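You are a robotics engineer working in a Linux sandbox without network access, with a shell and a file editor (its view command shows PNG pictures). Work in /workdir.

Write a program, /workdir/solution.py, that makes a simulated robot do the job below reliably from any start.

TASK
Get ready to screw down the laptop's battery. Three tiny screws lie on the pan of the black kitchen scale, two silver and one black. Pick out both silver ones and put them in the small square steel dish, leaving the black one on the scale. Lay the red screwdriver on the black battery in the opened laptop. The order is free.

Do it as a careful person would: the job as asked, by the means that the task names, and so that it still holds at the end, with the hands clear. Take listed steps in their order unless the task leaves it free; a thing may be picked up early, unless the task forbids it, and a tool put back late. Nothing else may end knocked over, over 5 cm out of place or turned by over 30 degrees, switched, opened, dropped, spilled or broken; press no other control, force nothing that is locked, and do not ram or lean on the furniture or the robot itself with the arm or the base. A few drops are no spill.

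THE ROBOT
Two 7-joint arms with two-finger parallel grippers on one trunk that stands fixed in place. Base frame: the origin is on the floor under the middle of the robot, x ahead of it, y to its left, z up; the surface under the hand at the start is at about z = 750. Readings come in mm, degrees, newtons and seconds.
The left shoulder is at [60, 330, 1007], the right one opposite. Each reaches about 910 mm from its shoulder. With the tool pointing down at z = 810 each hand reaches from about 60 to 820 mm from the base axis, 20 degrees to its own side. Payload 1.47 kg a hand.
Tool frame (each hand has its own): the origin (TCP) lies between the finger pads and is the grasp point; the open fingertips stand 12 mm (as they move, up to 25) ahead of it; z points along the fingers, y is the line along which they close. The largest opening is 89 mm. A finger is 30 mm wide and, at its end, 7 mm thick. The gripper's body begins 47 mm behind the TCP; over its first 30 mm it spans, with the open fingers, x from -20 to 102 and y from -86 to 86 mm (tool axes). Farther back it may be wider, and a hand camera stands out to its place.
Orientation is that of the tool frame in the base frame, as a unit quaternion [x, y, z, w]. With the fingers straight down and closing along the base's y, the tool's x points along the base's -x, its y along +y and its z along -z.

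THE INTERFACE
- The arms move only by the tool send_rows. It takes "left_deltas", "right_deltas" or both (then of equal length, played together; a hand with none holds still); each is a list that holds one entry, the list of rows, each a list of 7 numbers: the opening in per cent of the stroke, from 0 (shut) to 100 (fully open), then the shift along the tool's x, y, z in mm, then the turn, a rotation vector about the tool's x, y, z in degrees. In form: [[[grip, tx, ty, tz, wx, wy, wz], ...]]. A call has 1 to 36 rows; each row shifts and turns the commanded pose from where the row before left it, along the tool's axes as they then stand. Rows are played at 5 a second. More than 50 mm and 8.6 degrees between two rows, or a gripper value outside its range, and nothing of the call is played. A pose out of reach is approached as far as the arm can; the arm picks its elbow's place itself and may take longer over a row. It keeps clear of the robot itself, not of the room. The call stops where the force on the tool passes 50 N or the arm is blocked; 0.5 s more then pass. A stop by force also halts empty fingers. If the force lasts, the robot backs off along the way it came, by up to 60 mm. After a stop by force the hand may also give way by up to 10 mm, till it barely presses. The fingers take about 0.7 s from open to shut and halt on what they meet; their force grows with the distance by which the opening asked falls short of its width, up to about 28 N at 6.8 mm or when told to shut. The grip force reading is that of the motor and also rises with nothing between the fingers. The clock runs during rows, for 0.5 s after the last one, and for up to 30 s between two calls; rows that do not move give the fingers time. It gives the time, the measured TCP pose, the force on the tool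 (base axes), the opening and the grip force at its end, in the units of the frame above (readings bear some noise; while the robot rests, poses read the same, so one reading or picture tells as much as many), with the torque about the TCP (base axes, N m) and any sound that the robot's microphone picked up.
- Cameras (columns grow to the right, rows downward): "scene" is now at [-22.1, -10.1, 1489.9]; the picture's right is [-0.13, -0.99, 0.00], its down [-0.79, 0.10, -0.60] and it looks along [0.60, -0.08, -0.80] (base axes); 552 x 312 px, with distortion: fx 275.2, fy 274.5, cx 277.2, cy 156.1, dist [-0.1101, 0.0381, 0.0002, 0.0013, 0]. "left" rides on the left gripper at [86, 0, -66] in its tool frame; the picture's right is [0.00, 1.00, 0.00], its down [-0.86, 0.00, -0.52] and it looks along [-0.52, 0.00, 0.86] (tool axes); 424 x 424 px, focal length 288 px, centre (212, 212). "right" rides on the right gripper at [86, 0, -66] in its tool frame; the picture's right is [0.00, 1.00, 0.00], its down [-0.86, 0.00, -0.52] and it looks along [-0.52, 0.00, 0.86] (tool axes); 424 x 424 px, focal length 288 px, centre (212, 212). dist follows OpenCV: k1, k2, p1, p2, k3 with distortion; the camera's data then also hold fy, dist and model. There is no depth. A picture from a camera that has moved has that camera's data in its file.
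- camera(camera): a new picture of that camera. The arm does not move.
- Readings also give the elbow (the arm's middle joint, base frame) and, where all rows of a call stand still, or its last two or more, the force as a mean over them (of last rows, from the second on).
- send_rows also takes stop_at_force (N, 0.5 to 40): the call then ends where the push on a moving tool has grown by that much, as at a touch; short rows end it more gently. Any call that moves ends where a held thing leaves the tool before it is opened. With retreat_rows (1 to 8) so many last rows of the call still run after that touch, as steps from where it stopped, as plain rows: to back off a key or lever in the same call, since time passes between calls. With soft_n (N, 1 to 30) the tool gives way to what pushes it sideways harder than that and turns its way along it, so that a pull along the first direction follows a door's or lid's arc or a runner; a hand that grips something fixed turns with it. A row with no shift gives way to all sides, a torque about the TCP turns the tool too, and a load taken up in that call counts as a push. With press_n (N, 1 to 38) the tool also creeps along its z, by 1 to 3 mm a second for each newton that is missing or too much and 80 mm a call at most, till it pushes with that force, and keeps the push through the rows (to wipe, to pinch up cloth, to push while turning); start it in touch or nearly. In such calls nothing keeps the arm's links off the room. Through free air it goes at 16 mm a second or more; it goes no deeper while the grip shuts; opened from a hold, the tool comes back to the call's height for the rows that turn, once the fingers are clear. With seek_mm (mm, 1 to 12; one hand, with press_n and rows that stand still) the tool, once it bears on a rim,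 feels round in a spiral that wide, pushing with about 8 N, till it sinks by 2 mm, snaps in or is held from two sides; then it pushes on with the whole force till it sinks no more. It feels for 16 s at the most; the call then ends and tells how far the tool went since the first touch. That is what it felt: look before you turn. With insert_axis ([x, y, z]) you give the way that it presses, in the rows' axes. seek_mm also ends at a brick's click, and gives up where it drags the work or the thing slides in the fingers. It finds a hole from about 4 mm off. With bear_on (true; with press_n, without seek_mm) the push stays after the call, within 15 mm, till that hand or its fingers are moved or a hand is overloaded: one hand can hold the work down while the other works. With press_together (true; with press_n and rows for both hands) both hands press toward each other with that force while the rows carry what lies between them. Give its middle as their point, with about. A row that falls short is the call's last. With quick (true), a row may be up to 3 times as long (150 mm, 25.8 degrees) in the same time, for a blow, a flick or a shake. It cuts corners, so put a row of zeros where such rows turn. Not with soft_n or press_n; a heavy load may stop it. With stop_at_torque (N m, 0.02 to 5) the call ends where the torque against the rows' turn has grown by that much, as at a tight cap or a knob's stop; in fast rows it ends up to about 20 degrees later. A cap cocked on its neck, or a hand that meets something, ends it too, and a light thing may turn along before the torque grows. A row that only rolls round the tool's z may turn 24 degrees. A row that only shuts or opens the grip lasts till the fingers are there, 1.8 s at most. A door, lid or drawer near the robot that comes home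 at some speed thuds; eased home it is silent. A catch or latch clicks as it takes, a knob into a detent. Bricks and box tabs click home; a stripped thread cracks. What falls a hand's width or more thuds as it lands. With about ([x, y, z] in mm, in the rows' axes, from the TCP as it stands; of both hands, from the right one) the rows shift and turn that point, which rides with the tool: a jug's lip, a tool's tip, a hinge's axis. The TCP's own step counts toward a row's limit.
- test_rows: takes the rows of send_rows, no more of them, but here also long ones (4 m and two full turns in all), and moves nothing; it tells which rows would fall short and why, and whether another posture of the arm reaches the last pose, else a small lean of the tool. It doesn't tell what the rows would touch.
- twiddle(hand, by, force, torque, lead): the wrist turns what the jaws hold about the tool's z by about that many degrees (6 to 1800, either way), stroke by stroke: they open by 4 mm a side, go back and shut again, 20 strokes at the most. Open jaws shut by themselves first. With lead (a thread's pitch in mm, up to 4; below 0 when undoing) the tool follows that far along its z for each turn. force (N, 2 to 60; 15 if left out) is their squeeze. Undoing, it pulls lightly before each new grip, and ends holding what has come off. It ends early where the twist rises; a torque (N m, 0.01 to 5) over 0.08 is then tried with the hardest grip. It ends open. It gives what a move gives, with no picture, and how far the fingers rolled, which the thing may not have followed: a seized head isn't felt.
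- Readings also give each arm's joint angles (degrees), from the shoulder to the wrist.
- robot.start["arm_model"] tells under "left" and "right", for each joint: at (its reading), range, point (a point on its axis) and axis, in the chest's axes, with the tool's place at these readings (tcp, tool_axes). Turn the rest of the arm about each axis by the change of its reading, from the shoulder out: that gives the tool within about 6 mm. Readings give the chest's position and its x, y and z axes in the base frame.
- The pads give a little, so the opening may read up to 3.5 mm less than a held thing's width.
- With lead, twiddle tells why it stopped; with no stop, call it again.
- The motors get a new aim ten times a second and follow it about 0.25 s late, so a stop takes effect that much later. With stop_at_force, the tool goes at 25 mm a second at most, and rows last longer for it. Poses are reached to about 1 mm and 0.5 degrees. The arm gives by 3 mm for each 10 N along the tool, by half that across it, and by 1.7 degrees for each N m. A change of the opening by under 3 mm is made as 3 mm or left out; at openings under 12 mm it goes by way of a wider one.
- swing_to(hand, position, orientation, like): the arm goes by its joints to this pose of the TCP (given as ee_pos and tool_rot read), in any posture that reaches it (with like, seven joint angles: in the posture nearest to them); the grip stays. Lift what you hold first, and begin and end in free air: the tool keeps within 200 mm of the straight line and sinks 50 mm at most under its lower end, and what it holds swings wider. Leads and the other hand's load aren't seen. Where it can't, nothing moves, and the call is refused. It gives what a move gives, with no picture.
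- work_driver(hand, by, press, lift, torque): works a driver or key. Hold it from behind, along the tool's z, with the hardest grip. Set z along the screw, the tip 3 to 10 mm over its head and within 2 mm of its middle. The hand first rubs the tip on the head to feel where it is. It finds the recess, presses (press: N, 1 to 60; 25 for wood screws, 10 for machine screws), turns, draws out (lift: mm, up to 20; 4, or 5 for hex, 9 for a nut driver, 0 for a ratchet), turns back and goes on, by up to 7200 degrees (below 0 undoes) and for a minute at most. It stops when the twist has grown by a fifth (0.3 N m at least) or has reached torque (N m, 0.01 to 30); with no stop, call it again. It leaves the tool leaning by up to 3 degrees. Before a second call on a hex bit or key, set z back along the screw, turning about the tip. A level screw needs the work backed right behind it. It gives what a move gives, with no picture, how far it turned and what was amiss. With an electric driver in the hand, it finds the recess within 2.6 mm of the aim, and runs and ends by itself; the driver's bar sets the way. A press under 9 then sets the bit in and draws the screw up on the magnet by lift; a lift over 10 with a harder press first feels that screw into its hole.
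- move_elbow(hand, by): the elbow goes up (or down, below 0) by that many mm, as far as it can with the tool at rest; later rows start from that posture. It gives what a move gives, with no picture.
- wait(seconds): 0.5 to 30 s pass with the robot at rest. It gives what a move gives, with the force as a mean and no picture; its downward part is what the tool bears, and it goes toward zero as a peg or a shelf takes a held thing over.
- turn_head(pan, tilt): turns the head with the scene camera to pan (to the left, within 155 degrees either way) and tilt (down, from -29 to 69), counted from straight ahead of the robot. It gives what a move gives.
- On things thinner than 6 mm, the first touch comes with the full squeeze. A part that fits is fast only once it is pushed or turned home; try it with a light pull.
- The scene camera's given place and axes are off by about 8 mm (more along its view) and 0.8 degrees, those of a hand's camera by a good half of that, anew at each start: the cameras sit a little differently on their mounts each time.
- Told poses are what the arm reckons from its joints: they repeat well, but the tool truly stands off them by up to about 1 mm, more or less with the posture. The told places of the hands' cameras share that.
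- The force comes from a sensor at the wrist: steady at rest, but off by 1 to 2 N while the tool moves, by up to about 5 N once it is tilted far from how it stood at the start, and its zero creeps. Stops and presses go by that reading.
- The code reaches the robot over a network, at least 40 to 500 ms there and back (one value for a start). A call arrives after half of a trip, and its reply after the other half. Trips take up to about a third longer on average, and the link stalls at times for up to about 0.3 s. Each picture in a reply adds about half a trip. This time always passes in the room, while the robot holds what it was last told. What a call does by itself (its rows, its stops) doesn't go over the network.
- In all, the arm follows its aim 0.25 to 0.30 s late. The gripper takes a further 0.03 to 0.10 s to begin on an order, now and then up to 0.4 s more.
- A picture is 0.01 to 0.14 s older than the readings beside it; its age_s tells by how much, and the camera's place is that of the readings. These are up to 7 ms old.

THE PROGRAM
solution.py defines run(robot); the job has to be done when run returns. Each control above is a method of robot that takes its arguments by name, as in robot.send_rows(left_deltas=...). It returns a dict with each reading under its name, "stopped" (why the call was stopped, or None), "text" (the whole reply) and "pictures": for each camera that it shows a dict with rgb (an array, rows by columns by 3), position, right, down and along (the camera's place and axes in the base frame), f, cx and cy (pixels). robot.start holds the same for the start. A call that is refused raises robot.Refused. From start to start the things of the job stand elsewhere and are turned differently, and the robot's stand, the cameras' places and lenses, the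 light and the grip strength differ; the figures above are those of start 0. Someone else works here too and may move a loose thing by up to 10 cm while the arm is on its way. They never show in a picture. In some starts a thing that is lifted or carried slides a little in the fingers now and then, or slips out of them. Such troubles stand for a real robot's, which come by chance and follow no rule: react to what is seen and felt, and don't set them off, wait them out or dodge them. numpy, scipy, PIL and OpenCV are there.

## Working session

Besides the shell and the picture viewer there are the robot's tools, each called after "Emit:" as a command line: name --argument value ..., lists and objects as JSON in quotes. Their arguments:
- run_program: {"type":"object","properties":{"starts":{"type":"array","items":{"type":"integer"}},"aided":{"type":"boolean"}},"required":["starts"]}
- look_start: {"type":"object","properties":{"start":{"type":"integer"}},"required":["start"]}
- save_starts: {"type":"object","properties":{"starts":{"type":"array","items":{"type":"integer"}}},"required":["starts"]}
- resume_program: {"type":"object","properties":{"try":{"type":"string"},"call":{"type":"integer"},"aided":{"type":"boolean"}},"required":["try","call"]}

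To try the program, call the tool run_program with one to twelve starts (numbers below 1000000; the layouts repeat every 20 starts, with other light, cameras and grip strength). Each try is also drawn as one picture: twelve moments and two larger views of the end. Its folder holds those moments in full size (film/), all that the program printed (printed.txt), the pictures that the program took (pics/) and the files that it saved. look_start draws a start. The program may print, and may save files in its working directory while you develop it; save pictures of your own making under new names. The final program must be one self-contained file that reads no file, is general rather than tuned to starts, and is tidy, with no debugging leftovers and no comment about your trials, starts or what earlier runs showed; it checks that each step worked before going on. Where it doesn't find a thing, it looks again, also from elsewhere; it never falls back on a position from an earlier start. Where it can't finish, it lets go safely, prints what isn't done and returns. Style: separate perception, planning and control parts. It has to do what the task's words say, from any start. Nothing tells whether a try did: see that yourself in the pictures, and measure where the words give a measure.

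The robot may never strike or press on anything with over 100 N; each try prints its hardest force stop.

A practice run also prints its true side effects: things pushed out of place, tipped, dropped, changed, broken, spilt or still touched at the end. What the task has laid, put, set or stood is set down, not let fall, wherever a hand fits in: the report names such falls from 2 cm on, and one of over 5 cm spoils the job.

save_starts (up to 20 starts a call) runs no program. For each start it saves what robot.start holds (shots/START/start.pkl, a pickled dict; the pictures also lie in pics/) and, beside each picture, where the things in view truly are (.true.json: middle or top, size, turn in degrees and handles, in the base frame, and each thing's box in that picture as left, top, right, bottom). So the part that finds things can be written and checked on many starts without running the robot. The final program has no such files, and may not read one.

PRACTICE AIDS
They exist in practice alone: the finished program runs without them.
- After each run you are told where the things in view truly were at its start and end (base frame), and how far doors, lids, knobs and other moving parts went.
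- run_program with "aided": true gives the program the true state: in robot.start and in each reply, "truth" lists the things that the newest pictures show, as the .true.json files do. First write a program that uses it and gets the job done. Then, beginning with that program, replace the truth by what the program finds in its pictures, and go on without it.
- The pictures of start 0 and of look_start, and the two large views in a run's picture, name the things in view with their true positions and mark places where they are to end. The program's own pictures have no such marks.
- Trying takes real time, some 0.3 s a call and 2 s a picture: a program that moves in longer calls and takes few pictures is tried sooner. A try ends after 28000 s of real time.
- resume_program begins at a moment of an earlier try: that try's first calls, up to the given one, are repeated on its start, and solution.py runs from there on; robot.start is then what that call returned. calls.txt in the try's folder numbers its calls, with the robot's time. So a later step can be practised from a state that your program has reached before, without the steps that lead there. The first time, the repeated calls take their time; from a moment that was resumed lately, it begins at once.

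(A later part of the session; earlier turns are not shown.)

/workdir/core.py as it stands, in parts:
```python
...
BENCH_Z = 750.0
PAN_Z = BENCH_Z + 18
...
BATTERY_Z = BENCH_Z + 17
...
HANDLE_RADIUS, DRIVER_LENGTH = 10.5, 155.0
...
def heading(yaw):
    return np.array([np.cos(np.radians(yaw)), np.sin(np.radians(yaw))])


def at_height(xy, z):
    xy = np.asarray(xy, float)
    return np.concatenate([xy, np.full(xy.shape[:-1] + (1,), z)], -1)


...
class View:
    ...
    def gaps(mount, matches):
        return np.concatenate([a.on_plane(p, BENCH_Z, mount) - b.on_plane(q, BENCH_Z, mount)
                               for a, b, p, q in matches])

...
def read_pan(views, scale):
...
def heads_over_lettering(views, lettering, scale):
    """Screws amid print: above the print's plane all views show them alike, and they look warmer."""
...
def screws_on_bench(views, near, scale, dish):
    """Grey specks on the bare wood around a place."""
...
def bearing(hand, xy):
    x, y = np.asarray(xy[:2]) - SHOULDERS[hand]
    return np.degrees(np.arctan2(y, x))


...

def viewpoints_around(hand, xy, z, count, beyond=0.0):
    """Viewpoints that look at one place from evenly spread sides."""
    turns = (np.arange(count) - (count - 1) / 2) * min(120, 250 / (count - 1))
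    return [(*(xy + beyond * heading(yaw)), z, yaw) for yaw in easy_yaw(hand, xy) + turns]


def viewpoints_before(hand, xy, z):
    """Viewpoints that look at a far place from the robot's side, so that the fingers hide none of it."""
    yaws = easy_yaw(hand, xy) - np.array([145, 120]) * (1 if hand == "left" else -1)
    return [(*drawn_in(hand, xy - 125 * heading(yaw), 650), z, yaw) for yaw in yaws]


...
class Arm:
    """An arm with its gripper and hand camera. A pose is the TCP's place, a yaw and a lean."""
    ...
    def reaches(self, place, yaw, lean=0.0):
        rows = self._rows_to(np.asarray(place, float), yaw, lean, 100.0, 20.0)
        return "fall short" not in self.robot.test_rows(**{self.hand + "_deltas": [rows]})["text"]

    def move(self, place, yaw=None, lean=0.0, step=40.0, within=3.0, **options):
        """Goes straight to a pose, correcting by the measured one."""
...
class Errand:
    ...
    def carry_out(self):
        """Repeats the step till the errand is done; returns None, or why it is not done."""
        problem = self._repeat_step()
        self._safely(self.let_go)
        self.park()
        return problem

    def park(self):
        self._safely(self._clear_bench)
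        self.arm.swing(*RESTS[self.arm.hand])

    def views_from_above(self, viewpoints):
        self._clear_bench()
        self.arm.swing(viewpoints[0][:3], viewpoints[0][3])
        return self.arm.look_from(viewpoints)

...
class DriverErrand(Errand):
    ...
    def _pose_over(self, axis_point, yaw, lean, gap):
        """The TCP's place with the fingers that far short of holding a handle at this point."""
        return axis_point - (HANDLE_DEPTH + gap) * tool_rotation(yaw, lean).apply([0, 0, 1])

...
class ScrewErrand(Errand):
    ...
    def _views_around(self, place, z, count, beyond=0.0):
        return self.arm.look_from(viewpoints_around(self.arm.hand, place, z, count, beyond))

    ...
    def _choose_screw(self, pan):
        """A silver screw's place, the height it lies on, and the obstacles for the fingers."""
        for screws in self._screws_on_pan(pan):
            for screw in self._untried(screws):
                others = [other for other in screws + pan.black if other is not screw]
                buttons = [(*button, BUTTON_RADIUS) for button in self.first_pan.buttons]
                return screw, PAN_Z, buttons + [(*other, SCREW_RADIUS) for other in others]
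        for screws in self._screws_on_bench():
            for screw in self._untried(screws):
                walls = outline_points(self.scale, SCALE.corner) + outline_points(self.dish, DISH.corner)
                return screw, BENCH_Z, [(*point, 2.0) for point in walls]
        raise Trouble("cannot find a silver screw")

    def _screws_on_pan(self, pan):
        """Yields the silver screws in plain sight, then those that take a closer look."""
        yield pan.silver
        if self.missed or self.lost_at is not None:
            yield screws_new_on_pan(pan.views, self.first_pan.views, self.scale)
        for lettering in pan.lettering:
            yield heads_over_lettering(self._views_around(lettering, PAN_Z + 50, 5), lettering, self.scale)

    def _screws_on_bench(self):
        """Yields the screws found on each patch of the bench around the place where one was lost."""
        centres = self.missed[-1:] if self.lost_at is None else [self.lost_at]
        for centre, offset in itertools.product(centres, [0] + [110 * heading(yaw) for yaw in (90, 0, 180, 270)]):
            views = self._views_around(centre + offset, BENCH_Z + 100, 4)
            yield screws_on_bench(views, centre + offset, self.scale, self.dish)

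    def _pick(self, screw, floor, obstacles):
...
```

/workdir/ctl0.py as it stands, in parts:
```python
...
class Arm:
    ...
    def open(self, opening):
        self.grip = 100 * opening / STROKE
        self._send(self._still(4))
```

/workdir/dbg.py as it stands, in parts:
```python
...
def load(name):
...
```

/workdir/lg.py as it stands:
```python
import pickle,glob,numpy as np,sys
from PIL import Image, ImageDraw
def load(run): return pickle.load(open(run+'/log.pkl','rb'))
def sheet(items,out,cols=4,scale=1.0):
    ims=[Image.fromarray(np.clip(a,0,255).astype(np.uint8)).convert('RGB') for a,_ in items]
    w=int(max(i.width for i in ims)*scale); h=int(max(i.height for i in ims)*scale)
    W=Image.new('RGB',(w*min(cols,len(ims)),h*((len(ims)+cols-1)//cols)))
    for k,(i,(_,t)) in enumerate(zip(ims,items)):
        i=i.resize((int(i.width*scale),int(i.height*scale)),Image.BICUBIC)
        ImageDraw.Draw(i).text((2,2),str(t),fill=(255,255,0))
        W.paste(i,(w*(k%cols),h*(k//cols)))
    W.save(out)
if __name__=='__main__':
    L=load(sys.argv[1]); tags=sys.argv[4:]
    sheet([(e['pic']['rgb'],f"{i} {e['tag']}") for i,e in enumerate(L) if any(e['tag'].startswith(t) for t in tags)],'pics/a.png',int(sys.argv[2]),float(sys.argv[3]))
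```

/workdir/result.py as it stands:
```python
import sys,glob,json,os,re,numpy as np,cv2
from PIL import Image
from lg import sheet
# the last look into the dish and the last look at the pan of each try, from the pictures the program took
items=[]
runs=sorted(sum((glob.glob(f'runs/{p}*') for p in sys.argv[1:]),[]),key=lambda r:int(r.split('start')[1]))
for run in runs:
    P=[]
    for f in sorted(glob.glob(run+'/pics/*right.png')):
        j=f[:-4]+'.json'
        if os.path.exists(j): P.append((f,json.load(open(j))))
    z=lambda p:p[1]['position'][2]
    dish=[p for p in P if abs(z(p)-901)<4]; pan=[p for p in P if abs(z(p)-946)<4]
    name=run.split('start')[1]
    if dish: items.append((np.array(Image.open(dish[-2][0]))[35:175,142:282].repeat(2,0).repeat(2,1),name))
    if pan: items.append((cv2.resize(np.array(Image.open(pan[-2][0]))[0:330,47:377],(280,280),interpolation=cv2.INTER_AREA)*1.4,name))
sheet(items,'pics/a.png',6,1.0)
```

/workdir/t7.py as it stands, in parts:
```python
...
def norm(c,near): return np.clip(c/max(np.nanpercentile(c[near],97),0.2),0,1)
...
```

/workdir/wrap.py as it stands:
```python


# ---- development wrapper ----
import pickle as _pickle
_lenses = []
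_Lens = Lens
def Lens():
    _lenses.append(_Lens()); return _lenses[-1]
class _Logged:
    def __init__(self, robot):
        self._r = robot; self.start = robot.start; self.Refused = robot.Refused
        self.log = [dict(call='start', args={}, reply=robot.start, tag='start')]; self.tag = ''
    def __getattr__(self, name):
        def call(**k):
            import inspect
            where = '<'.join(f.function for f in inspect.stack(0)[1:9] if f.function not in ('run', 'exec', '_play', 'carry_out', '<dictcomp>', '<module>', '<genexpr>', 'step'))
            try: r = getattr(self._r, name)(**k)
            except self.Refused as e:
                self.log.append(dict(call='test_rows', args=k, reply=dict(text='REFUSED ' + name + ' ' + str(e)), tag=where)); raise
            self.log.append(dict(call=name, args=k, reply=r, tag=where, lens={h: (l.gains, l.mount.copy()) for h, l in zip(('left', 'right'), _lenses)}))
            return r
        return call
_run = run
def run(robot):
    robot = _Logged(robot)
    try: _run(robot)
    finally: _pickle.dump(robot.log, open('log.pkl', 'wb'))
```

```bash
cd /workdir && python result.py 015; cat > t30.py <<'EOF'
import pickle,glob,sys,numpy as np
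for run in sorted(sum((glob.glob('runs/'+p+'*') for p in sys.argv[1:]),[])):
    L=pickle.load(open(run+'/log.pkl','rb'))
    F=max(np.linalg.norm(e['reply'].get(h+'_wrist_force',[0,0,0])) for e in L for h in('left','right'))
    w=[(e['tag'].split('<')[1][:6],e['reply'][('left' if 'left_deltas' in e['args'] else 'right')+'_gripper_width']) for e in L if e['call']=='send_rows' and ('_put_in' in e['tag'] or '_lay' in e['tag'] or 'rise_to<_pick' in e['tag']) and e['args'].get('left_deltas',e['args'].get('right_deltas'))[0][0][0]==0]
    snd={str(e['reply'].get('sound') or e['reply'].get('sounds')) for e in L}
    print(run[5:],round(F,1),[x[1] for x in w],snd)
print(L[5]['reply'].keys(), L[4]['reply'].keys())
EOF
python t30.py 014 015 | cut -c1-220
```

```text
014_start80 1.4 [21.1, 21.1, 21.1, 21.1, 4.8, 4.8, 4.8, 4.8, 4.8, 4.3, 4.3, 4.3, 4.3, 4.3] {'None'}
014_start81 0.9 [21.3, 21.3, 21.3, 21.3, 4.7, 4.4, 4.4, 4.4, 4.4, 4.7, 4.7, 4.7, 4.7, 4.7] {'None'}
014_start82 1.2 [21.1, 21.1, 21.1, 21.1, 4.4, 4.4, 4.4, 4.4, 4.4, 4.8, 4.8, 4.8, 4.8, 4.4] {'None'}
014_start83 0.9 [21.2, 21.2, 21.2, 21.2, 4.3, 4.3, 4.3, 4.3, 4.3, 4.7, 4.7, 4.7, 4.7, 4.7] {'None'}
014_start84 1.2 [21.1, 21.1, 21.1, 21.1, 4.8, 4.3, 4.3, 4.3, 4.3, 4.8, 4.8, 4.8, 4.8, 4.8] {'None'}
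014_start85 0.9 [21.1, 21.1, 21.1, 21.1, 4.7, 4.7, 4.7, 4.7, 4.7, 4.3, 4.3, 4.3, 4.3, 4.3] {'None'}
014_start86 0.9 [21.1, 21.1, 21.1, 21.1, 4.3, 4.3, 4.3, 4.3, 4.3, 5.0, 5.0, 5.0, 5.0, 5.0] {'None'}
014_start87 0.8 [21.3, 21.3, 21.3, 21.3, 4.5, 4.5, 4.5, 4.5, 4.5, 4.9, 4.9, 4.9, 4.9, 4.9] {'None'}
014_start88 1.0 [21.2, 21.2, 21.2, 21.2, 4.4, 4.4, 4.4, 4.4, 4.4, 4.8, 4.8, 4.8, 4.8, 4.8] {'None'}
014_start89 0.7 [21.1, 21.1, 21.1, 21.1, 4.8, 4.3, 4.3, 4.3, 4.3, 4.3, 4.3, 4.3, 4.3, 4.3] {'None'}
015_start10099 0.8 [21.2, 21.2, 21.2, 21.2, 4.8, 4.8, 4.8, 4.8, 4.8, 4.5, 4.5, 4.5, 4.5, 4.5] {'None'}
015_start1090 1.3 [21.3, 21.3, 21.3, 21.3, 4.9, 4.9, 4.9, 4.9, 4.9, 4.9, 4.9, 4.9, 4.9, 4.9] {'None'}
015_start2091 1.1 [21.3, 21.3, 21.3, 21.3, 4.4, 4.4, 4.4, 4.4, 4.4, 4.7, 4.7, 4.7, 4.7, 4.7] {'None'}
015_start3092 1.0 [21.1, 21.1, 21.1, 21.1, 4.8, 4.8, 4.8, 4.8, 4.8, 4.8, 4.8, 4.8, 4.8, 4.8] {'None'}
015_start4093 1.0 [21.1, 21.1, 21.1, 21.1, 4.7, 4.7, 4.7, 4.7, 4.7, 4.7, 4.7, 4.7, 4.7, 4.7] {'None'}
015_start5094 1.2 [21.1, 21.1, 21.1, 21.1, 5.0, 5.0, 5.0, 5.0, 5.0, 4.3, 4.3, 4.3, 4.3, 4.3] {'None'}
015_start6095 1.1 [21.1, 21.1, 21.1, 21.1, 4.5, 4.5, 4.5, 4.5, 4.5, 4.8, 4.8, 4.8, 4.8, 4.8] {'None'}
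015_start7096 0.9 [21.2, 21.2, 21.2, 21.2, 4.8, 4.5, 4.5, 4.5, 4.5, 4.8, 4.8, 4.8, 4.8, 4.8] {'None'}
015_start8097 1.2 [21.3, 21.3, 21.3, 21.3, 4.8, 4.8, 4.8, 4.8, 4.8, 4.8, 4.8, 4.8, 4.8, 4.8] {'None'}
015_start9098 1.5 [21.2, 21.2, 21.2, 21.2, 4.3, 4.3, 4.3, 4.3, 4.3, 4.9, 4.9, 4.9, 4.9, 4.9] {'None'}
dict_keys(['stopped', 'text', 'taken', 'pictures']) dict_keys(['stopped', 'text', 'time', 'left_ee_pos', 'left_tool_rot', 'left_wrist_force', 'left_wrist_torque', 'left_gripper_width', 'left_grasp_force', 'left_joint ang
```

View /workdir/pics/a.png

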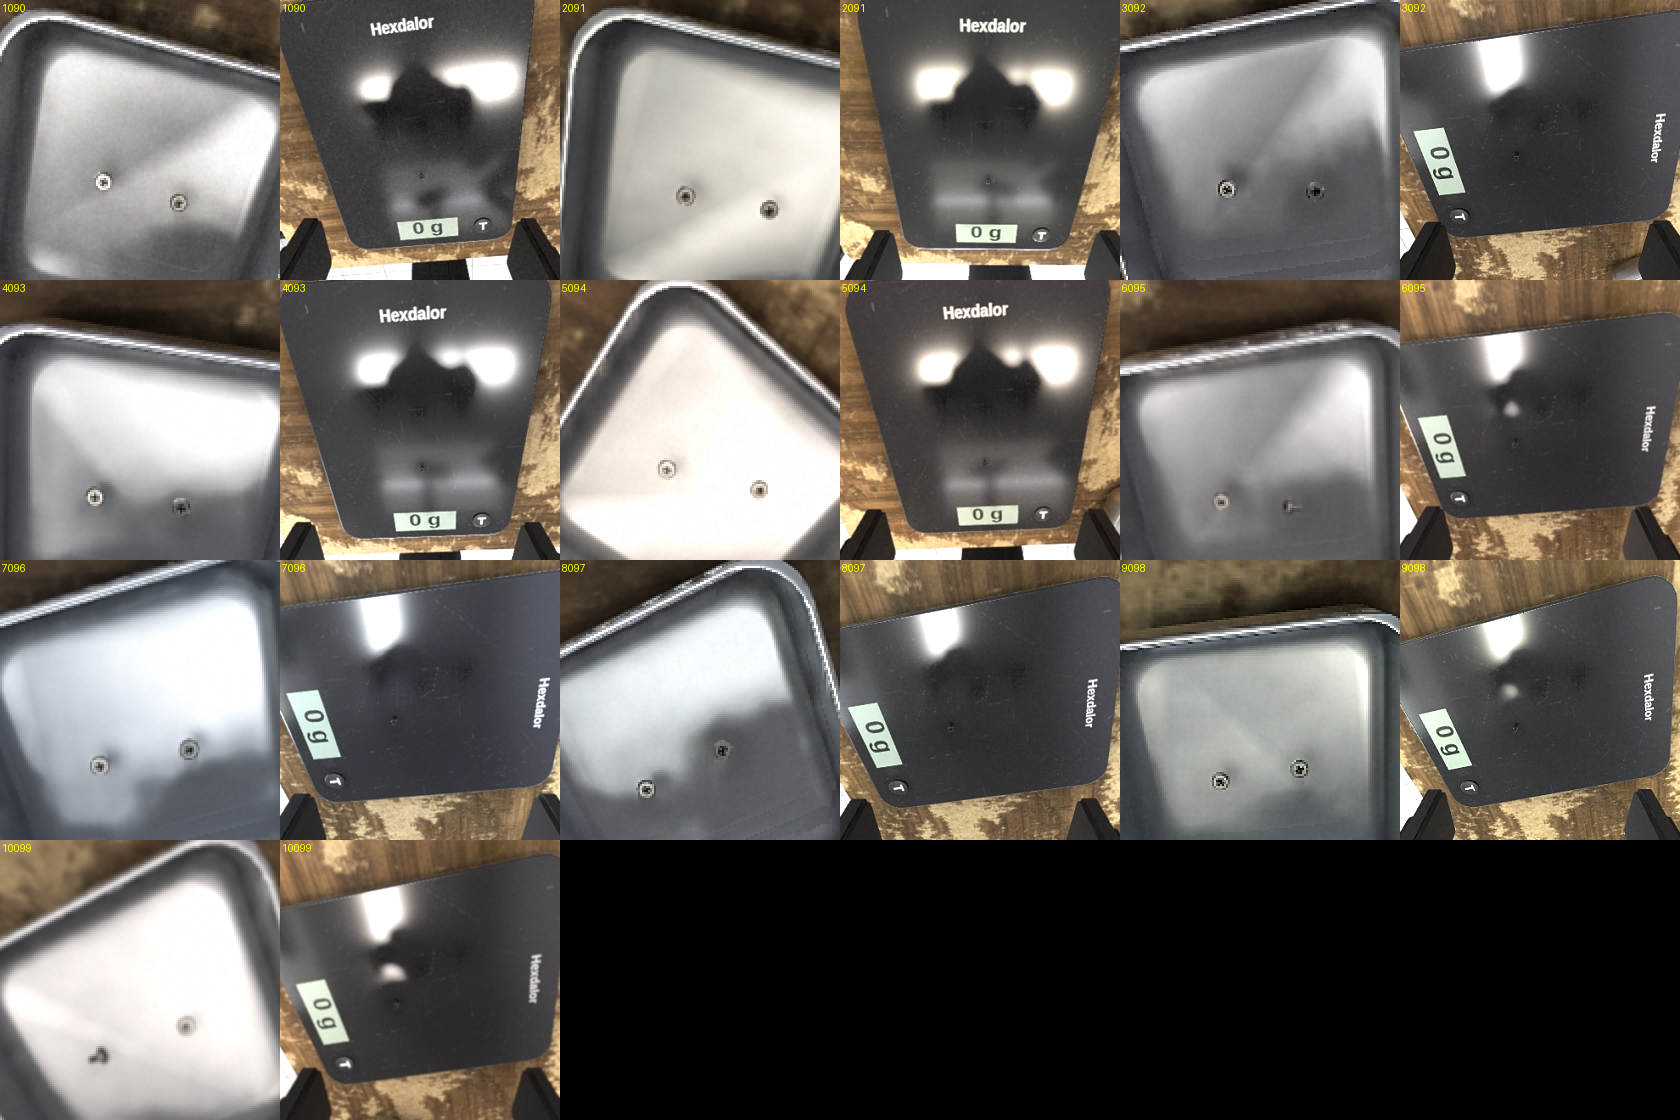

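```bash
cd /workdir && cat > probe.py <<'EOF'

def run(robot):
    e = DriverErrand(Arm(robot, "left"))
    ScrewErrand(Arm(robot, "right")).park()
    arm = e.arm
    e.views_from_above([(650, 60, 990, 44)])
    arm.move((720, 150, 900), 86)
    for bx, by in [(805, 119), (805, 69), (755, 19), (805, 19), (805, -31), (830, 19), (855, 69), (855, 19)]:
        out = []
        for shift in ((-8, 0), (-20, 25)):
            point = np.array([bx + shift[0], by + shift[1], BATTERY_Z + HANDLE_RADIUS])
            farther = point + at_height(8 * heading(bearing(arm.hand, point)), 0)
            out.append([lean for lean in (0, 10, 20, 28, 36) if all(arm.reaches(e._pose_over(farther, 86, lean, gap), 86, lean) for gap in (-5, 50))])
        print(bx, by, out, [arm.reaches(v[:3], v[3]) for v in viewpoints_before('left', np.array([bx, by]), BENCH_Z + 240)])
EOF
cat core.py probe.py > solution.py
```

```text
(no output)
```

Emit:
run_program --starts '[2]' --aided true

```text
start 2: the program ran to its end; ended at 21 s after 142 calls; force stops 0; side effects: none; picture: runs/016_start2/film.png
truly, at the start (base frame, mm): steel screw dish middle [552.0, -148.0, 765.0], turned 164.0 degrees; red precision screwdriver middle [725.0, 174.0, 762.0], turned -94.0 degrees; fitted laptop battery middle [805.0, 69.0, 764.0], turned -94.0 degrees; kitchen scale tare button middle [444.0, -55.0, 769.0], slid to -0.0 (shut 0.0, open 2.0); kitchen scale middle [530.0, 0.0, 759.0], turned -90.0 degrees; red screwdriver's swivel cap middle [720.0, 99.0, 762.0], turned to -0.0 degrees (shut 0.0, open 360.0)
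truly, at the end (base frame, mm): steel screw dish middle [552.0, -148.0, 765.0], turned 164.0 degrees; red precision screwdriver middle [725.0, 174.0, 762.0], turned -94.0 degrees; fitted laptop battery middle [805.0, 69.0, 764.0], turned -94.0 degrees; red screwdriver's swivel cap middle [720.0, 99.0, 762.0], turned to -0.0 degrees (shut 0.0, open 360.0); laptop screen middle [858.0, 79.0, 754.0], turned to -0.0 degrees (shut 0.0, open 130.0); opened laptop middle [858.0, 79.0, 762.0], turned -94.0 degrees; woven work mat middle [857.0, 23.0, 751.0], turned -90.0 degrees; left laptop fan middle [929.0, 156.0, 766.0], turned to 0.0 degrees (shut 0.0, open 360.0); foil-wrapped SSD middle [864.0, -12.0, 764.0], turned -95.0 degrees; compartment screw box middle [801.0, 351.0, 767.0], turned -76.0 degrees; memory shield middle [935.0, 63.0, 765.0], turned -94.0 degrees; kitchen scale middle [530.0, 0.0, 759.0], turned -90.0 degrees; fourth tower drawer middle [953.0, 322.0, 918.0], slid to 0.0 (shut 0.0, open 105.0); middle tower drawer middle [953.0, 322.0, 869.0], slid to 0.0 (shut 0.0, open 105.0); large hinge plate middle [776.0, 403.0, 754.0], turned -73.0 degrees; second tower drawer middle [953.0, 322.0, 820.0], slid to 0.0 (shut 0.0, open 105.0)
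truly, parts that move: kitchen scale tare button slides from 0 (shut) to 2 (open) mm: -0 at the start, -0 to -0 on the way, -0 at the end; red screwdriver's swivel cap turns from 0 (shut) to 360 (open) degrees: -0 at the start, -0 to -0 on the way, -0 at the end; laptop screen turns from 0 (shut) to 130 (open) degrees: -0 at the start, -0 to -0 on the way, -0 at the end; right laptop fan turns from 0 (shut) to 360 (open) degrees: 0 at the start, 0 to 0 on the way, 0 at the end; left laptop fan turns from 0 (shut) to 360 (open) degrees: 0 at the start, 0 to 0 on the way, 0 at the end; orange screwdriver's swivel cap turns from 0 (shut) to 360 (open) degrees: 0 at the start, 0 to 0 on the way, 0 at the end; fourth tower drawer slides from 0 (shut) to 105 (open) mm: 0 at the start, 0 to 0 on the way, 0 at the end; middle tower drawer slides from 0 (shut) to 105 (open) mm: 0 at the start, 0 to 0 on the way, 0 at the end
805 119 [[20, 28, 36], [10, 20, 28, 36]] [True, True]
805 69 [[20, 28, 36], [20, 28, 36]] [True, True]
755 19 [[10, 20, 28, 36], [10, 20, 28, 36]] [True, True]
805 19 [[28, 36], [20, 28, 36]] [True, True]
805 -31 [[28, 36], [28, 36]] [True, True]
830 19 [[28, 36], [28, 36]] [True, True]
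855 69 [[36], [28, 36]] [True, True]
855 19 [[36], [28, 36]] [True, True]
```

```bash
cd /workdir && cat > probe.py <<'EOF'

def run(robot):
    e = DriverErrand(Arm(robot, "left"))
    ScrewErrand(Arm(robot, "right")).park()
    least = e._least_lean
    e._least_lean = lambda point, yaw, gaps: 28 if gaps[0] < 0 else least(point, yaw, gaps)
    print(e.carry_out())
EOF
cat core.py probe.py wrap.py > solution.py
```

```text
(no output)
```

Emit:
run_program --starts '[2,9,10]' --aided true

```text
start 2: the program ran to its end; ended at 61 s after 48 calls; force stops 0; side effects: none; picture: runs/017_start2/film.png
truly, at the start (base frame, mm): steel screw dish middle [552.0, -148.0, 765.0], turned 164.0 degrees; red precision screwdriver middle [725.0, 174.0, 762.0], turned -94.0 degrees; fitted laptop battery middle [805.0, 69.0, 764.0], turned -94.0 degrees; kitchen scale tare button middle [444.0, -55.0, 769.0], slid to -0.0 (shut 0.0, open 2.0); kitchen scale middle [530.0, 0.0, 759.0], turned -90.0 degrees; red screwdriver's swivel cap middle [720.0, 99.0, 762.0], turned to -0.0 degrees (shut 0.0, open 360.0)
truly, at the end (base frame, mm): steel screw dish middle [552.0, -148.0, 765.0], turned 164.0 degrees; red precision screwdriver middle [802.0, 86.0, 777.0], turned -94.0 degrees; fitted laptop battery middle [805.0, 69.0, 764.0], turned -94.0 degrees; screw box lid middle [765.0, 495.0, 855.0], turned to 125.6 degrees (shut 0.0, open 185.0)
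truly, parts that move: kitchen scale tare button slides from 0 (shut) to 2 (open) mm: -0 at the start, -0 to -0 on the way, -0 at the end; red screwdriver's swivel cap turns from 0 (shut) to 360 (open) degrees: -0 at the start, -0 to -0 on the way, 0 at the end; laptop screen turns from 0 (shut) to 130 (open) degrees: -0 at the start, -0 to -0 on the way, -0 at the end; right laptop fan turns from 0 (shut) to 360 (open) degrees: 0 at the start, 0 to 0 on the way, -0 at the end; left laptop fan turns from 0 (shut) to 360 (open) degrees: 0 at the start, 0 to 0 on the way, -0 at the end; screw box lid turns from 0 (shut) to 185 (open) degrees: 125.6 at the start, 125.6 to 125.6 on the way, 125.6 at the end; top tower drawer slides from 0 (shut) to 105 (open) mm: 0 at the start, 0 to 0 on the way, 0 at the end; fourth tower drawer slides from 0 (shut) to 105 (open) mm: 0 at the start, 0 to 0 on the way, 0 at the end
None

start 9: the program ran to its end; ended at 72 s after 48 calls; force stops 0; side effects: none; picture: runs/017_start9/film.png
truly, at the start (base frame, mm): steel screw dish middle [562.0, -337.0, 765.0], turned 126.0 degrees; red precision screwdriver middle [725.0, 224.0, 762.0], turned -94.0 degrees; fitted laptop battery middle [805.0, 119.0, 764.0], turned -94.0 degrees; kitchen scale tare button middle [444.0, -5.0, 769.0], slid to -0.0 (shut 0.0, open 2.0); kitchen scale middle [530.0, 50.0, 759.0], turned -90.0 degrees
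truly, at the end (base frame, mm): steel screw dish middle [562.0, -337.0, 765.0], turned 126.0 degrees; red precision screwdriver middle [799.0, 134.0, 777.0], turned -94.0 degrees; fitted laptop battery middle [805.0, 119.0, 764.0], turned -94.0 degrees; odd black screw middle [508.0, 50.0, 771.0], turned -90.0 degrees; kitchen scale middle [530.0, 50.0, 759.0], turned -90.0 degrees; kitchen scale tare button middle [444.0, -5.0, 769.0], slid to -0.0 (shut 0.0, open 2.0)
truly, parts that move: kitchen scale tare button slides from 0 (shut) to 2 (open) mm: -0 at the start, -0 to -0 on the way, -0 at the end; red screwdriver's swivel cap turns from 0 (shut) to 360 (open) degrees: -0 at the start, -0 to 0.4 on the way, 0.4 at the end; laptop screen turns from 0 (shut) to 130 (open) degrees: -0 at the start, -0 to -0 on the way, -0 at the end; right laptop fan turns from 0 (shut) to 360 (open) degrees: 0 at the start, 0 to 0 on the way, 0 at the end; orange screwdriver's swivel cap turns from 0 (shut) to 360 (open) degrees: 0 at the start, 0 to 0 on the way, -0 at the end; left laptop fan turns from 0 (shut) to 360 (open) degrees: 0 at the start, 0 to 0 on the way, 0 at the end; screw box lid turns from 0 (shut) to 185 (open) degrees: 125.6 at the start, 125.6 to 125.6 on the way, 125.6 at the end; middle tower drawer slides from 0 (shut) to 105 (open) mm: 0 at the start, 0 to 0 on the way, 0 at the end
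None

start 10: the program ran to its end; ended at 64 s after 49 calls; force stops 0; side effects: none; picture: runs/017_start10/film.png
truly, at the start (base frame, mm): steel screw dish middle [494.0, -241.0, 765.0], turned -2.0 degrees; red precision screwdriver middle [725.0, 174.0, 762.0], turned -94.0 degrees; fitted laptop battery middle [805.0, 69.0, 764.0], turned -94.0 degrees; kitchen scale tare button middle [444.0, -55.0, 769.0], slid to -0.0 (shut 0.0, open 2.0); kitchen scale middle [530.0, 0.0, 759.0], turned -90.0 degrees; red screwdriver's swivel cap middle [720.0, 99.0, 762.0], turned to -0.0 degrees (shut 0.0, open 360.0)
truly, at the end (base frame, mm): steel screw dish middle [494.0, -241.0, 765.0], turned -2.0 degrees; red precision screwdriver middle [799.0, 84.0, 777.0], turned -96.0 degrees; fitted laptop battery middle [805.0, 69.0, 764.0], turned -94.0 degrees; kitchen scale tare button middle [444.0, -55.0, 769.0], slid to -0.0 (shut 0.0, open 2.0); screw box lid middle [765.0, 495.0, 855.0], turned to 125.6 degrees (shut 0.0, open 185.0); odd black screw middle [508.0, 0.0, 771.0], turned -90.0 degrees
truly, parts that move: kitchen scale tare button slides from 0 (shut) to 2 (open) mm: -0 at the start, -0 to -0 on the way, -0 at the end; red screwdriver's swivel cap turns from 0 (shut) to 360 (open) degrees: -0 at the start, -0.3 to -0 on the way, -0.3 at the end; laptop screen turns from 0 (shut) to 130 (open) degrees: -0 at the start, -0 to -0 on the way, -0 at the end; right laptop fan turns from 0 (shut) to 360 (open) degrees: 0 at the start, 0 to 0 on the way, 0 at the end; left laptop fan turns from 0 (shut) to 360 (open) degrees: 0 at the start, 0 to 0 on the way, 0 at the end; screw box lid turns from 0 (shut) to 185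 (open) degrees: 125.6 at the start, 125.6 to 125.6 on the way, 125.6 at the end; orange screwdriver's swivel cap turns from 0 (shut) to 360 (open) degrees: 0 at the start, 0 to 0 on the way, 0 at the end; middle tower drawer slides from 0 (shut) to 105 (open) mm: 0 at the start, 0 to 0 on the way, 0 at the end
None
```

```bash
cd /workdir && python - <<'EOF'
s=open('core.py').read()
def rep(a,b):
    global s
    assert s.count(a)==1,(s.count(a),a)
    s=s.replace(a,b)
rep('''                others = [other for other in screws + pan.black if other is not screw]
''','''                others = [other for other in screws if other is not screw] + pan.black + self.first_pan.black
''')
rep('''            yield heads_over_lettering(self._views_around(lettering, PAN_Z + 50, 5), lettering, self.scale)
''','''            yield heads_over_lettering(self._views_around(lettering, PAN_Z + 50, 5), lettering, self.scale)
        views = list(pan.views)
        for side in (-50, 50):
            views += self._views_around(self.scale.centre + side * heading(self.scale.yaw), PAN_Z + 95, 3)
        yield read_pan(views, self.scale).silver
''')
rep('''        """Yields the screws found on each patch of the bench around the place where one was lost."""
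        centres = self.missed[-1:] if self.lost_at is None else [self.lost_at]
        for centre, offset in itertools.product(centres, [0] + [110 * heading(yaw) for yaw in (90, 0, 180, 270)]):
            views = self._views_around(centre + offset, BENCH_Z + 100, 4)
            yield screws_on_bench(views, centre + offset, self.scale, self.dish)
''','''        """Yields the screws on each patch of the bench, around where one was lost or else the scale."""
        if self.lost_at is None:
            patches = places_around(self.scale.centre, 140, 6)
        else:
            patches = [self.lost_at] + places_around(self.lost_at, 110, 4)
        for patch in patches:
            yield screws_on_bench(self._views_around(patch, BENCH_Z + 100, 4), patch, self.scale, self.dish)
''')
rep('''def viewpoints_around(hand, xy, z, count, beyond=0.0):
''','''def places_around(xy, radius, count):
    return [xy + radius * heading(90 + 360 * index / count) for index in range(count)]


def viewpoints_around(hand, xy, z, count, beyond=0.0):
''')
open('core.py','w').write(s)
EOF
grep -n "lost_at\|missed" core.py
```

```text
964:        self.missed = []
966:        self.lost_at = None
983:                self.lost_at = self.arm.place[:2]
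1014:        return [place for place in places if sum(distance(place, miss) < 6 for miss in self.missed) < tries]
1032:        if self.missed or self.lost_at is not None:
1043:        if self.lost_at is None:
1046:            patches = [self.lost_at] + places_around(self.lost_at, 110, 4)
1052:        may_have_toppled = bool(self.missed) or self.lost_at is not None
1053:        self.missed.append(screw)
1074:        self.missed.pop()
```

```bash
cd /workdir && cat > probe.py <<'EOF'

def run(robot):
    driver, screws = DriverErrand(Arm(robot, "left")), ScrewErrand(Arm(robot, "right"))
    screws.park(); driver.park()
    screws.lifted = -1; screws.attempts = 3
    print(screws.carry_out(), screws.missed)
EOF
cat core.py probe.py wrap.py > solution.py
```

```text
(no output)
```

Emit:
run_program --starts '[3,5,9,2]' --aided true

```text
start 3: the program ran to its end; ended at 321 s after 220 calls; force stops 0; side effects: none; picture: runs/018_start3/film.png
truly, at the start (base frame, mm): steel screw dish middle [391.0, -259.0, 765.0], turned -174.0 degrees; red precision screwdriver middle [625.0, 224.0, 762.0], turned -94.0 degrees; fitted laptop battery middle [705.0, 119.0, 764.0], turned -94.0 degrees; kitchen scale middle [430.0, 50.0, 759.0], turned -90.0 degrees; kitchen scale tare button middle [344.0, -5.0, 769.0], slid to -0.0 (shut 0.0, open 2.0); red screwdriver's swivel cap middle [620.0, 149.0, 762.0], turned to -0.0 degrees (shut 0.0, open 360.0); laptop bottom cover middle [659.0, -357.0, 752.0], turned -95.0 degrees; compartment screw box middle [701.0, 401.0, 767.0], turned -76.0 degrees; laptop screen middle [758.0, 129.0, 754.0], turned to -0.0 degrees (shut 0.0, open 130.0); opened laptop middle [758.0, 129.0, 762.0], turned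 -94.0 degrees
truly, at the end (base frame, mm): steel screw dish middle [391.0, -259.0, 765.0], turned -174.0 degrees; red precision screwdriver middle [625.0, 224.0, 762.0], turned -94.0 degrees; fitted laptop battery middle [705.0, 119.0, 764.0], turned -94.0 degrees; screw box lid middle [665.0, 545.0, 855.0], turned to 125.6 degrees (shut 0.0, open 185.0); laptop bottom cover middle [659.0, -357.0, 752.0], turned -95.0 degrees; red screwdriver's swivel cap middle [620.0, 149.0, 762.0], turned to -0.0 degrees (shut 0.0, open 360.0); kitchen scale middle [430.0, 50.0, 759.0], turned -90.0 degrees; compartment screw box middle [701.0, 401.0, 767.0], turned -76.0 degrees; large hinge plate middle [676.0, 453.0, 754.0], turned -73.0 degrees; port board middle [672.0, 470.0, 755.0], turned 25.0 degrees; kitchen scale tare button middle [344.0, -5.0, 769.0], slid to -0.0 (shut 0.0, open 2.0); small coin cell middle [692.0, 474.0, 754.0], turned -76.0 degrees
truly, parts that move: kitchen scale tare button slides from 0 (shut) to 2 (open) mm: -0 at the start, -0 to -0 on the way, -0 at the end; red screwdriver's swivel cap turns from 0 (shut) to 360 (open) degrees: -0 at the start, -0 to -0 on the way, -0 at the end; laptop screen turns from 0 (shut) to 130 (open) degrees: -0 at the start, -0 to -0 on the way, -0 at the end; screw box lid turns from 0 (shut) to 185 (open) degrees: 125.6 at the start, 125.6 to 125.6 on the way, 125.6 at the end; right laptop fan turns from 0 (shut) to 360 (open) degrees: 0 at the start, 0 to 0 on the way, 0 at the end; left laptop fan turns from 0 (shut) to 360 (open) degrees: 0 at the start, 0 to 0 on the way, 0 at the end; orange screwdriver's swivel cap turns from 0 (shut) to 360 (open) degrees: 0 at the start, 0 to 0 on the way, 0 at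 the end
Trouble in trying to put both silver screws in the dish: cannot find a silver screw
it did not work out in the attempts allowed []

start 5: the program ran to its end; ended at 335 s after 253 calls; force stops 0; side effects: none; picture: runs/018_start5/film.png
truly, at the start (base frame, mm): steel screw dish middle [420.0, -386.0, 765.0], turned -163.0 degrees; red precision screwdriver middle [625.0, 124.0, 762.0], turned -94.0 degrees; fitted laptop battery middle [705.0, 19.0, 764.0], turned -94.0 degrees; kitchen scale middle [430.0, -50.0, 759.0], turned -90.0 degrees; red screwdriver's swivel cap middle [620.0, 49.0, 762.0], turned to -0.0 degrees (shut 0.0, open 360.0); kitchen scale tare button middle [344.0, -105.0, 769.0], slid to -0.0 (shut 0.0, open 2.0); compartment screw box middle [701.0, 301.0, 767.0], turned -76.0 degrees; screw box lid middle [665.0, 445.0, 855.0], turned to 125.6 degrees (shut 0.0, open 185.0); large hinge plate middle [676.0, 353.0, 754.0], turned -73.0 degrees; laptop screen middle [758.0, 29.0, 754.0], turned to -0.0 degrees (shut 0.0, open 130.0); port board middle [672.0, 370.0, 755.0], turned 25.0 degrees; opened laptop middle [758.0, 29.0, 762.0], turned -94.0 degrees; port board middle [694.0, 360.0, 754.0], turned 7.0 degrees; small coin cell middle [692.0, 374.0, 754.0], turned -76.0 degrees; fourth tower drawer middle [853.0, 272.0, 918.0], slid to 0.0 (shut 0.0, open 105.0)
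truly, at the end (base frame, mm): steel screw dish middle [397.0, -451.0, 765.0], turned -163.0 degrees; red precision screwdriver middle [625.0, 124.0, 762.0], turned -94.0 degrees; fitted laptop battery middle [705.0, 19.0, 764.0], turned -94.0 degrees; screw box lid middle [665.0, 445.0, 855.0], turned to 125.6 degrees (shut 0.0, open 185.0); kitchen scale tare button middle [344.0, -105.0, 769.0], slid to -0.0 (shut 0.0, open 2.0); kitchen scale middle [430.0, -50.0, 759.0], turned -90.0 degrees; port board middle [672.0, 370.0, 755.0], turned 25.0 degrees; large hinge plate middle [676.0, 353.0, 754.0], turned -73.0 degrees; laptop bottom cover middle [659.0, -457.0, 752.0], turned -95.0 degrees; compartment screw box middle [701.0, 301.0, 767.0], turned -76.0 degrees; small coin cell middle [692.0, 374.0, 754.0], turned -76.0 degrees; port board middle [694.0, 360.0, 754.0], turned 7.0 degrees; dark-wired power jack middle [724.0, 373.0, 756.0], turned 14.0 degrees; pink-wired power jack middle [724.0, 383.0, 756.0], turned -1.0 degrees
truly, parts that move: red screwdriver's swivel cap turns from 0 (shut) to 360 (open) degrees: -0 at the start, -0 to -0 on the way, -0 at the end; kitchen scale tare button slides from 0 (shut) to 2 (open) mm: -0 at the start, -0 to -0 on the way, -0 at the end; screw box lid turns from 0 (shut) to 185 (open) degrees: 125.6 at the start, 125.6 to 125.6 on the way, 125.6 at the end; laptop screen turns from 0 (shut) to 130 (open) degrees: -0 at the start, -0 to -0 on the way, -0 at the end; fourth tower drawer slides from 0 (shut) to 105 (open) mm: 0 at the start, 0 to 0 on the way, 0 at the end; right laptop fan turns from 0 (shut) to 360 (open) degrees: 0 at the start, 0 to 0 on the way, 0 at the end; orange screwdriver's swivel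 cap turns from 0 (shut) to 360 (open) degrees: 0 at the start, 0 to 0 on the way, 0 at the end; left laptop fan turns from 0 (shut) to 360 (open) degrees: 0 at the start, 0 to 0 on the way, 0 at the end
Trouble in trying to put both silver screws in the dish: cannot find a silver screw
it did not work out in the attempts allowed []

start 9: the program ran to its end; ended at 314 s after 210 calls; force stops 0; side effects: none; picture: runs/018_start9/film.png
truly, at the start (base frame, mm): steel screw dish middle [562.0, -337.0, 765.0], turned 126.0 degrees; red precision screwdriver middle [725.0, 224.0, 762.0], turned -94.0 degrees; fitted laptop battery middle [805.0, 119.0, 764.0], turned -94.0 degrees; kitchen scale tare button middle [444.0, -5.0, 769.0], slid to -0.0 (shut 0.0, open 2.0); kitchen scale middle [530.0, 50.0, 759.0], turned -90.0 degrees
truly, at the end (base frame, mm): steel screw dish middle [562.0, -337.0, 765.0], turned 126.0 degrees; red precision screwdriver middle [725.0, 224.0, 762.0], turned -94.0 degrees; fitted laptop battery middle [805.0, 119.0, 764.0], turned -94.0 degrees; kitchen scale middle [530.0, 50.0, 759.0], turned -90.0 degrees; kitchen scale tare button middle [444.0, -5.0, 769.0], slid to -0.0 (shut 0.0, open 2.0)
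truly, parts that move: kitchen scale tare button slides from 0 (shut) to 2 (open) mm: -0 at the start, -0 to -0 on the way, -0 at the end; red screwdriver's swivel cap turns from 0 (shut) to 360 (open) degrees: -0 at the start, -0 to -0 on the way, -0 at the end; orange screwdriver's swivel cap turns from 0 (shut) to 360 (open) degrees: 0 at the start, 0 to 0 on the way, 0 at the end; right laptop fan turns from 0 (shut) to 360 (open) degrees: 0 at the start, 0 to 0 on the way, 0 at the end; laptop screen turns from 0 (shut) to 130 (open) degrees: -0 at the start, -0 to -0 on the way, -0 at the end; left laptop fan turns from 0 (shut) to 360 (open) degrees: 0 at the start, 0 to 0 on the way, 0 at the end; screw box lid turns from 0 (shut) to 185 (open) degrees: 125.6 at the start, 125.6 to 125.6 on the way, 125.6 at the end
Trouble in trying to put both silver screws in the dish: no viewpoint is within reach
it did not work out in the attempts allowed []

start 2: the program ran to its end; ended at 269 s after 218 calls; force stops 0; side effects: none; picture: runs/018_start2/film.png
truly, at the start (base frame, mm): steel screw dish middle [552.0, -148.0, 765.0], turned 164.0 degrees; red precision screwdriver middle [725.0, 174.0, 762.0], turned -94.0 degrees; fitted laptop battery middle [805.0, 69.0, 764.0], turned -94.0 degrees; kitchen scale tare button middle [444.0, -55.0, 769.0], slid to -0.0 (shut 0.0, open 2.0); kitchen scale middle [530.0, 0.0, 759.0], turned -90.0 degrees; red screwdriver's swivel cap middle [720.0, 99.0, 762.0], turned to -0.0 degrees (shut 0.0, open 360.0)
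truly, at the end (base frame, mm): steel screw dish middle [552.0, -148.0, 765.0], turned 164.0 degrees; red precision screwdriver middle [725.0, 174.0, 762.0], turned -94.0 degrees; fitted laptop battery middle [805.0, 69.0, 764.0], turned -94.0 degrees; kitchen scale tare button middle [444.0, -55.0, 769.0], slid to -0.0 (shut 0.0, open 2.0); screw box lid middle [765.0, 495.0, 855.0], turned to 125.6 degrees (shut 0.0, open 185.0)
truly, parts that move: kitchen scale tare button slides from 0 (shut) to 2 (open) mm: -0 at the start, -0 to -0 on the way, -0 at the end; red screwdriver's swivel cap turns from 0 (shut) to 360 (open) degrees: -0 at the start, -0 to -0 on the way, -0 at the end; screw box lid turns from 0 (shut) to 185 (open) degrees: 125.6 at the start, 125.6 to 125.6 on the way, 125.6 at the end; laptop screen turns from 0 (shut) to 130 (open) degrees: -0 at the start, -0 to -0 on the way, -0 at the end; right laptop fan turns from 0 (shut) to 360 (open) degrees: 0 at the start, 0 to 0 on the way, 0 at the end; left laptop fan turns from 0 (shut) to 360 (open) degrees: 0 at the start, 0 to 0 on the way, 0 at the end; orange screwdriver's swivel cap turns from 0 (shut) to 360 (open) degrees: 0 at the start, 0 to 0 on the way, 0 at the end
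Trouble in trying to put both silver screws in the dish: cannot find a silver screw
it did not work out in the attempts allowed []
```

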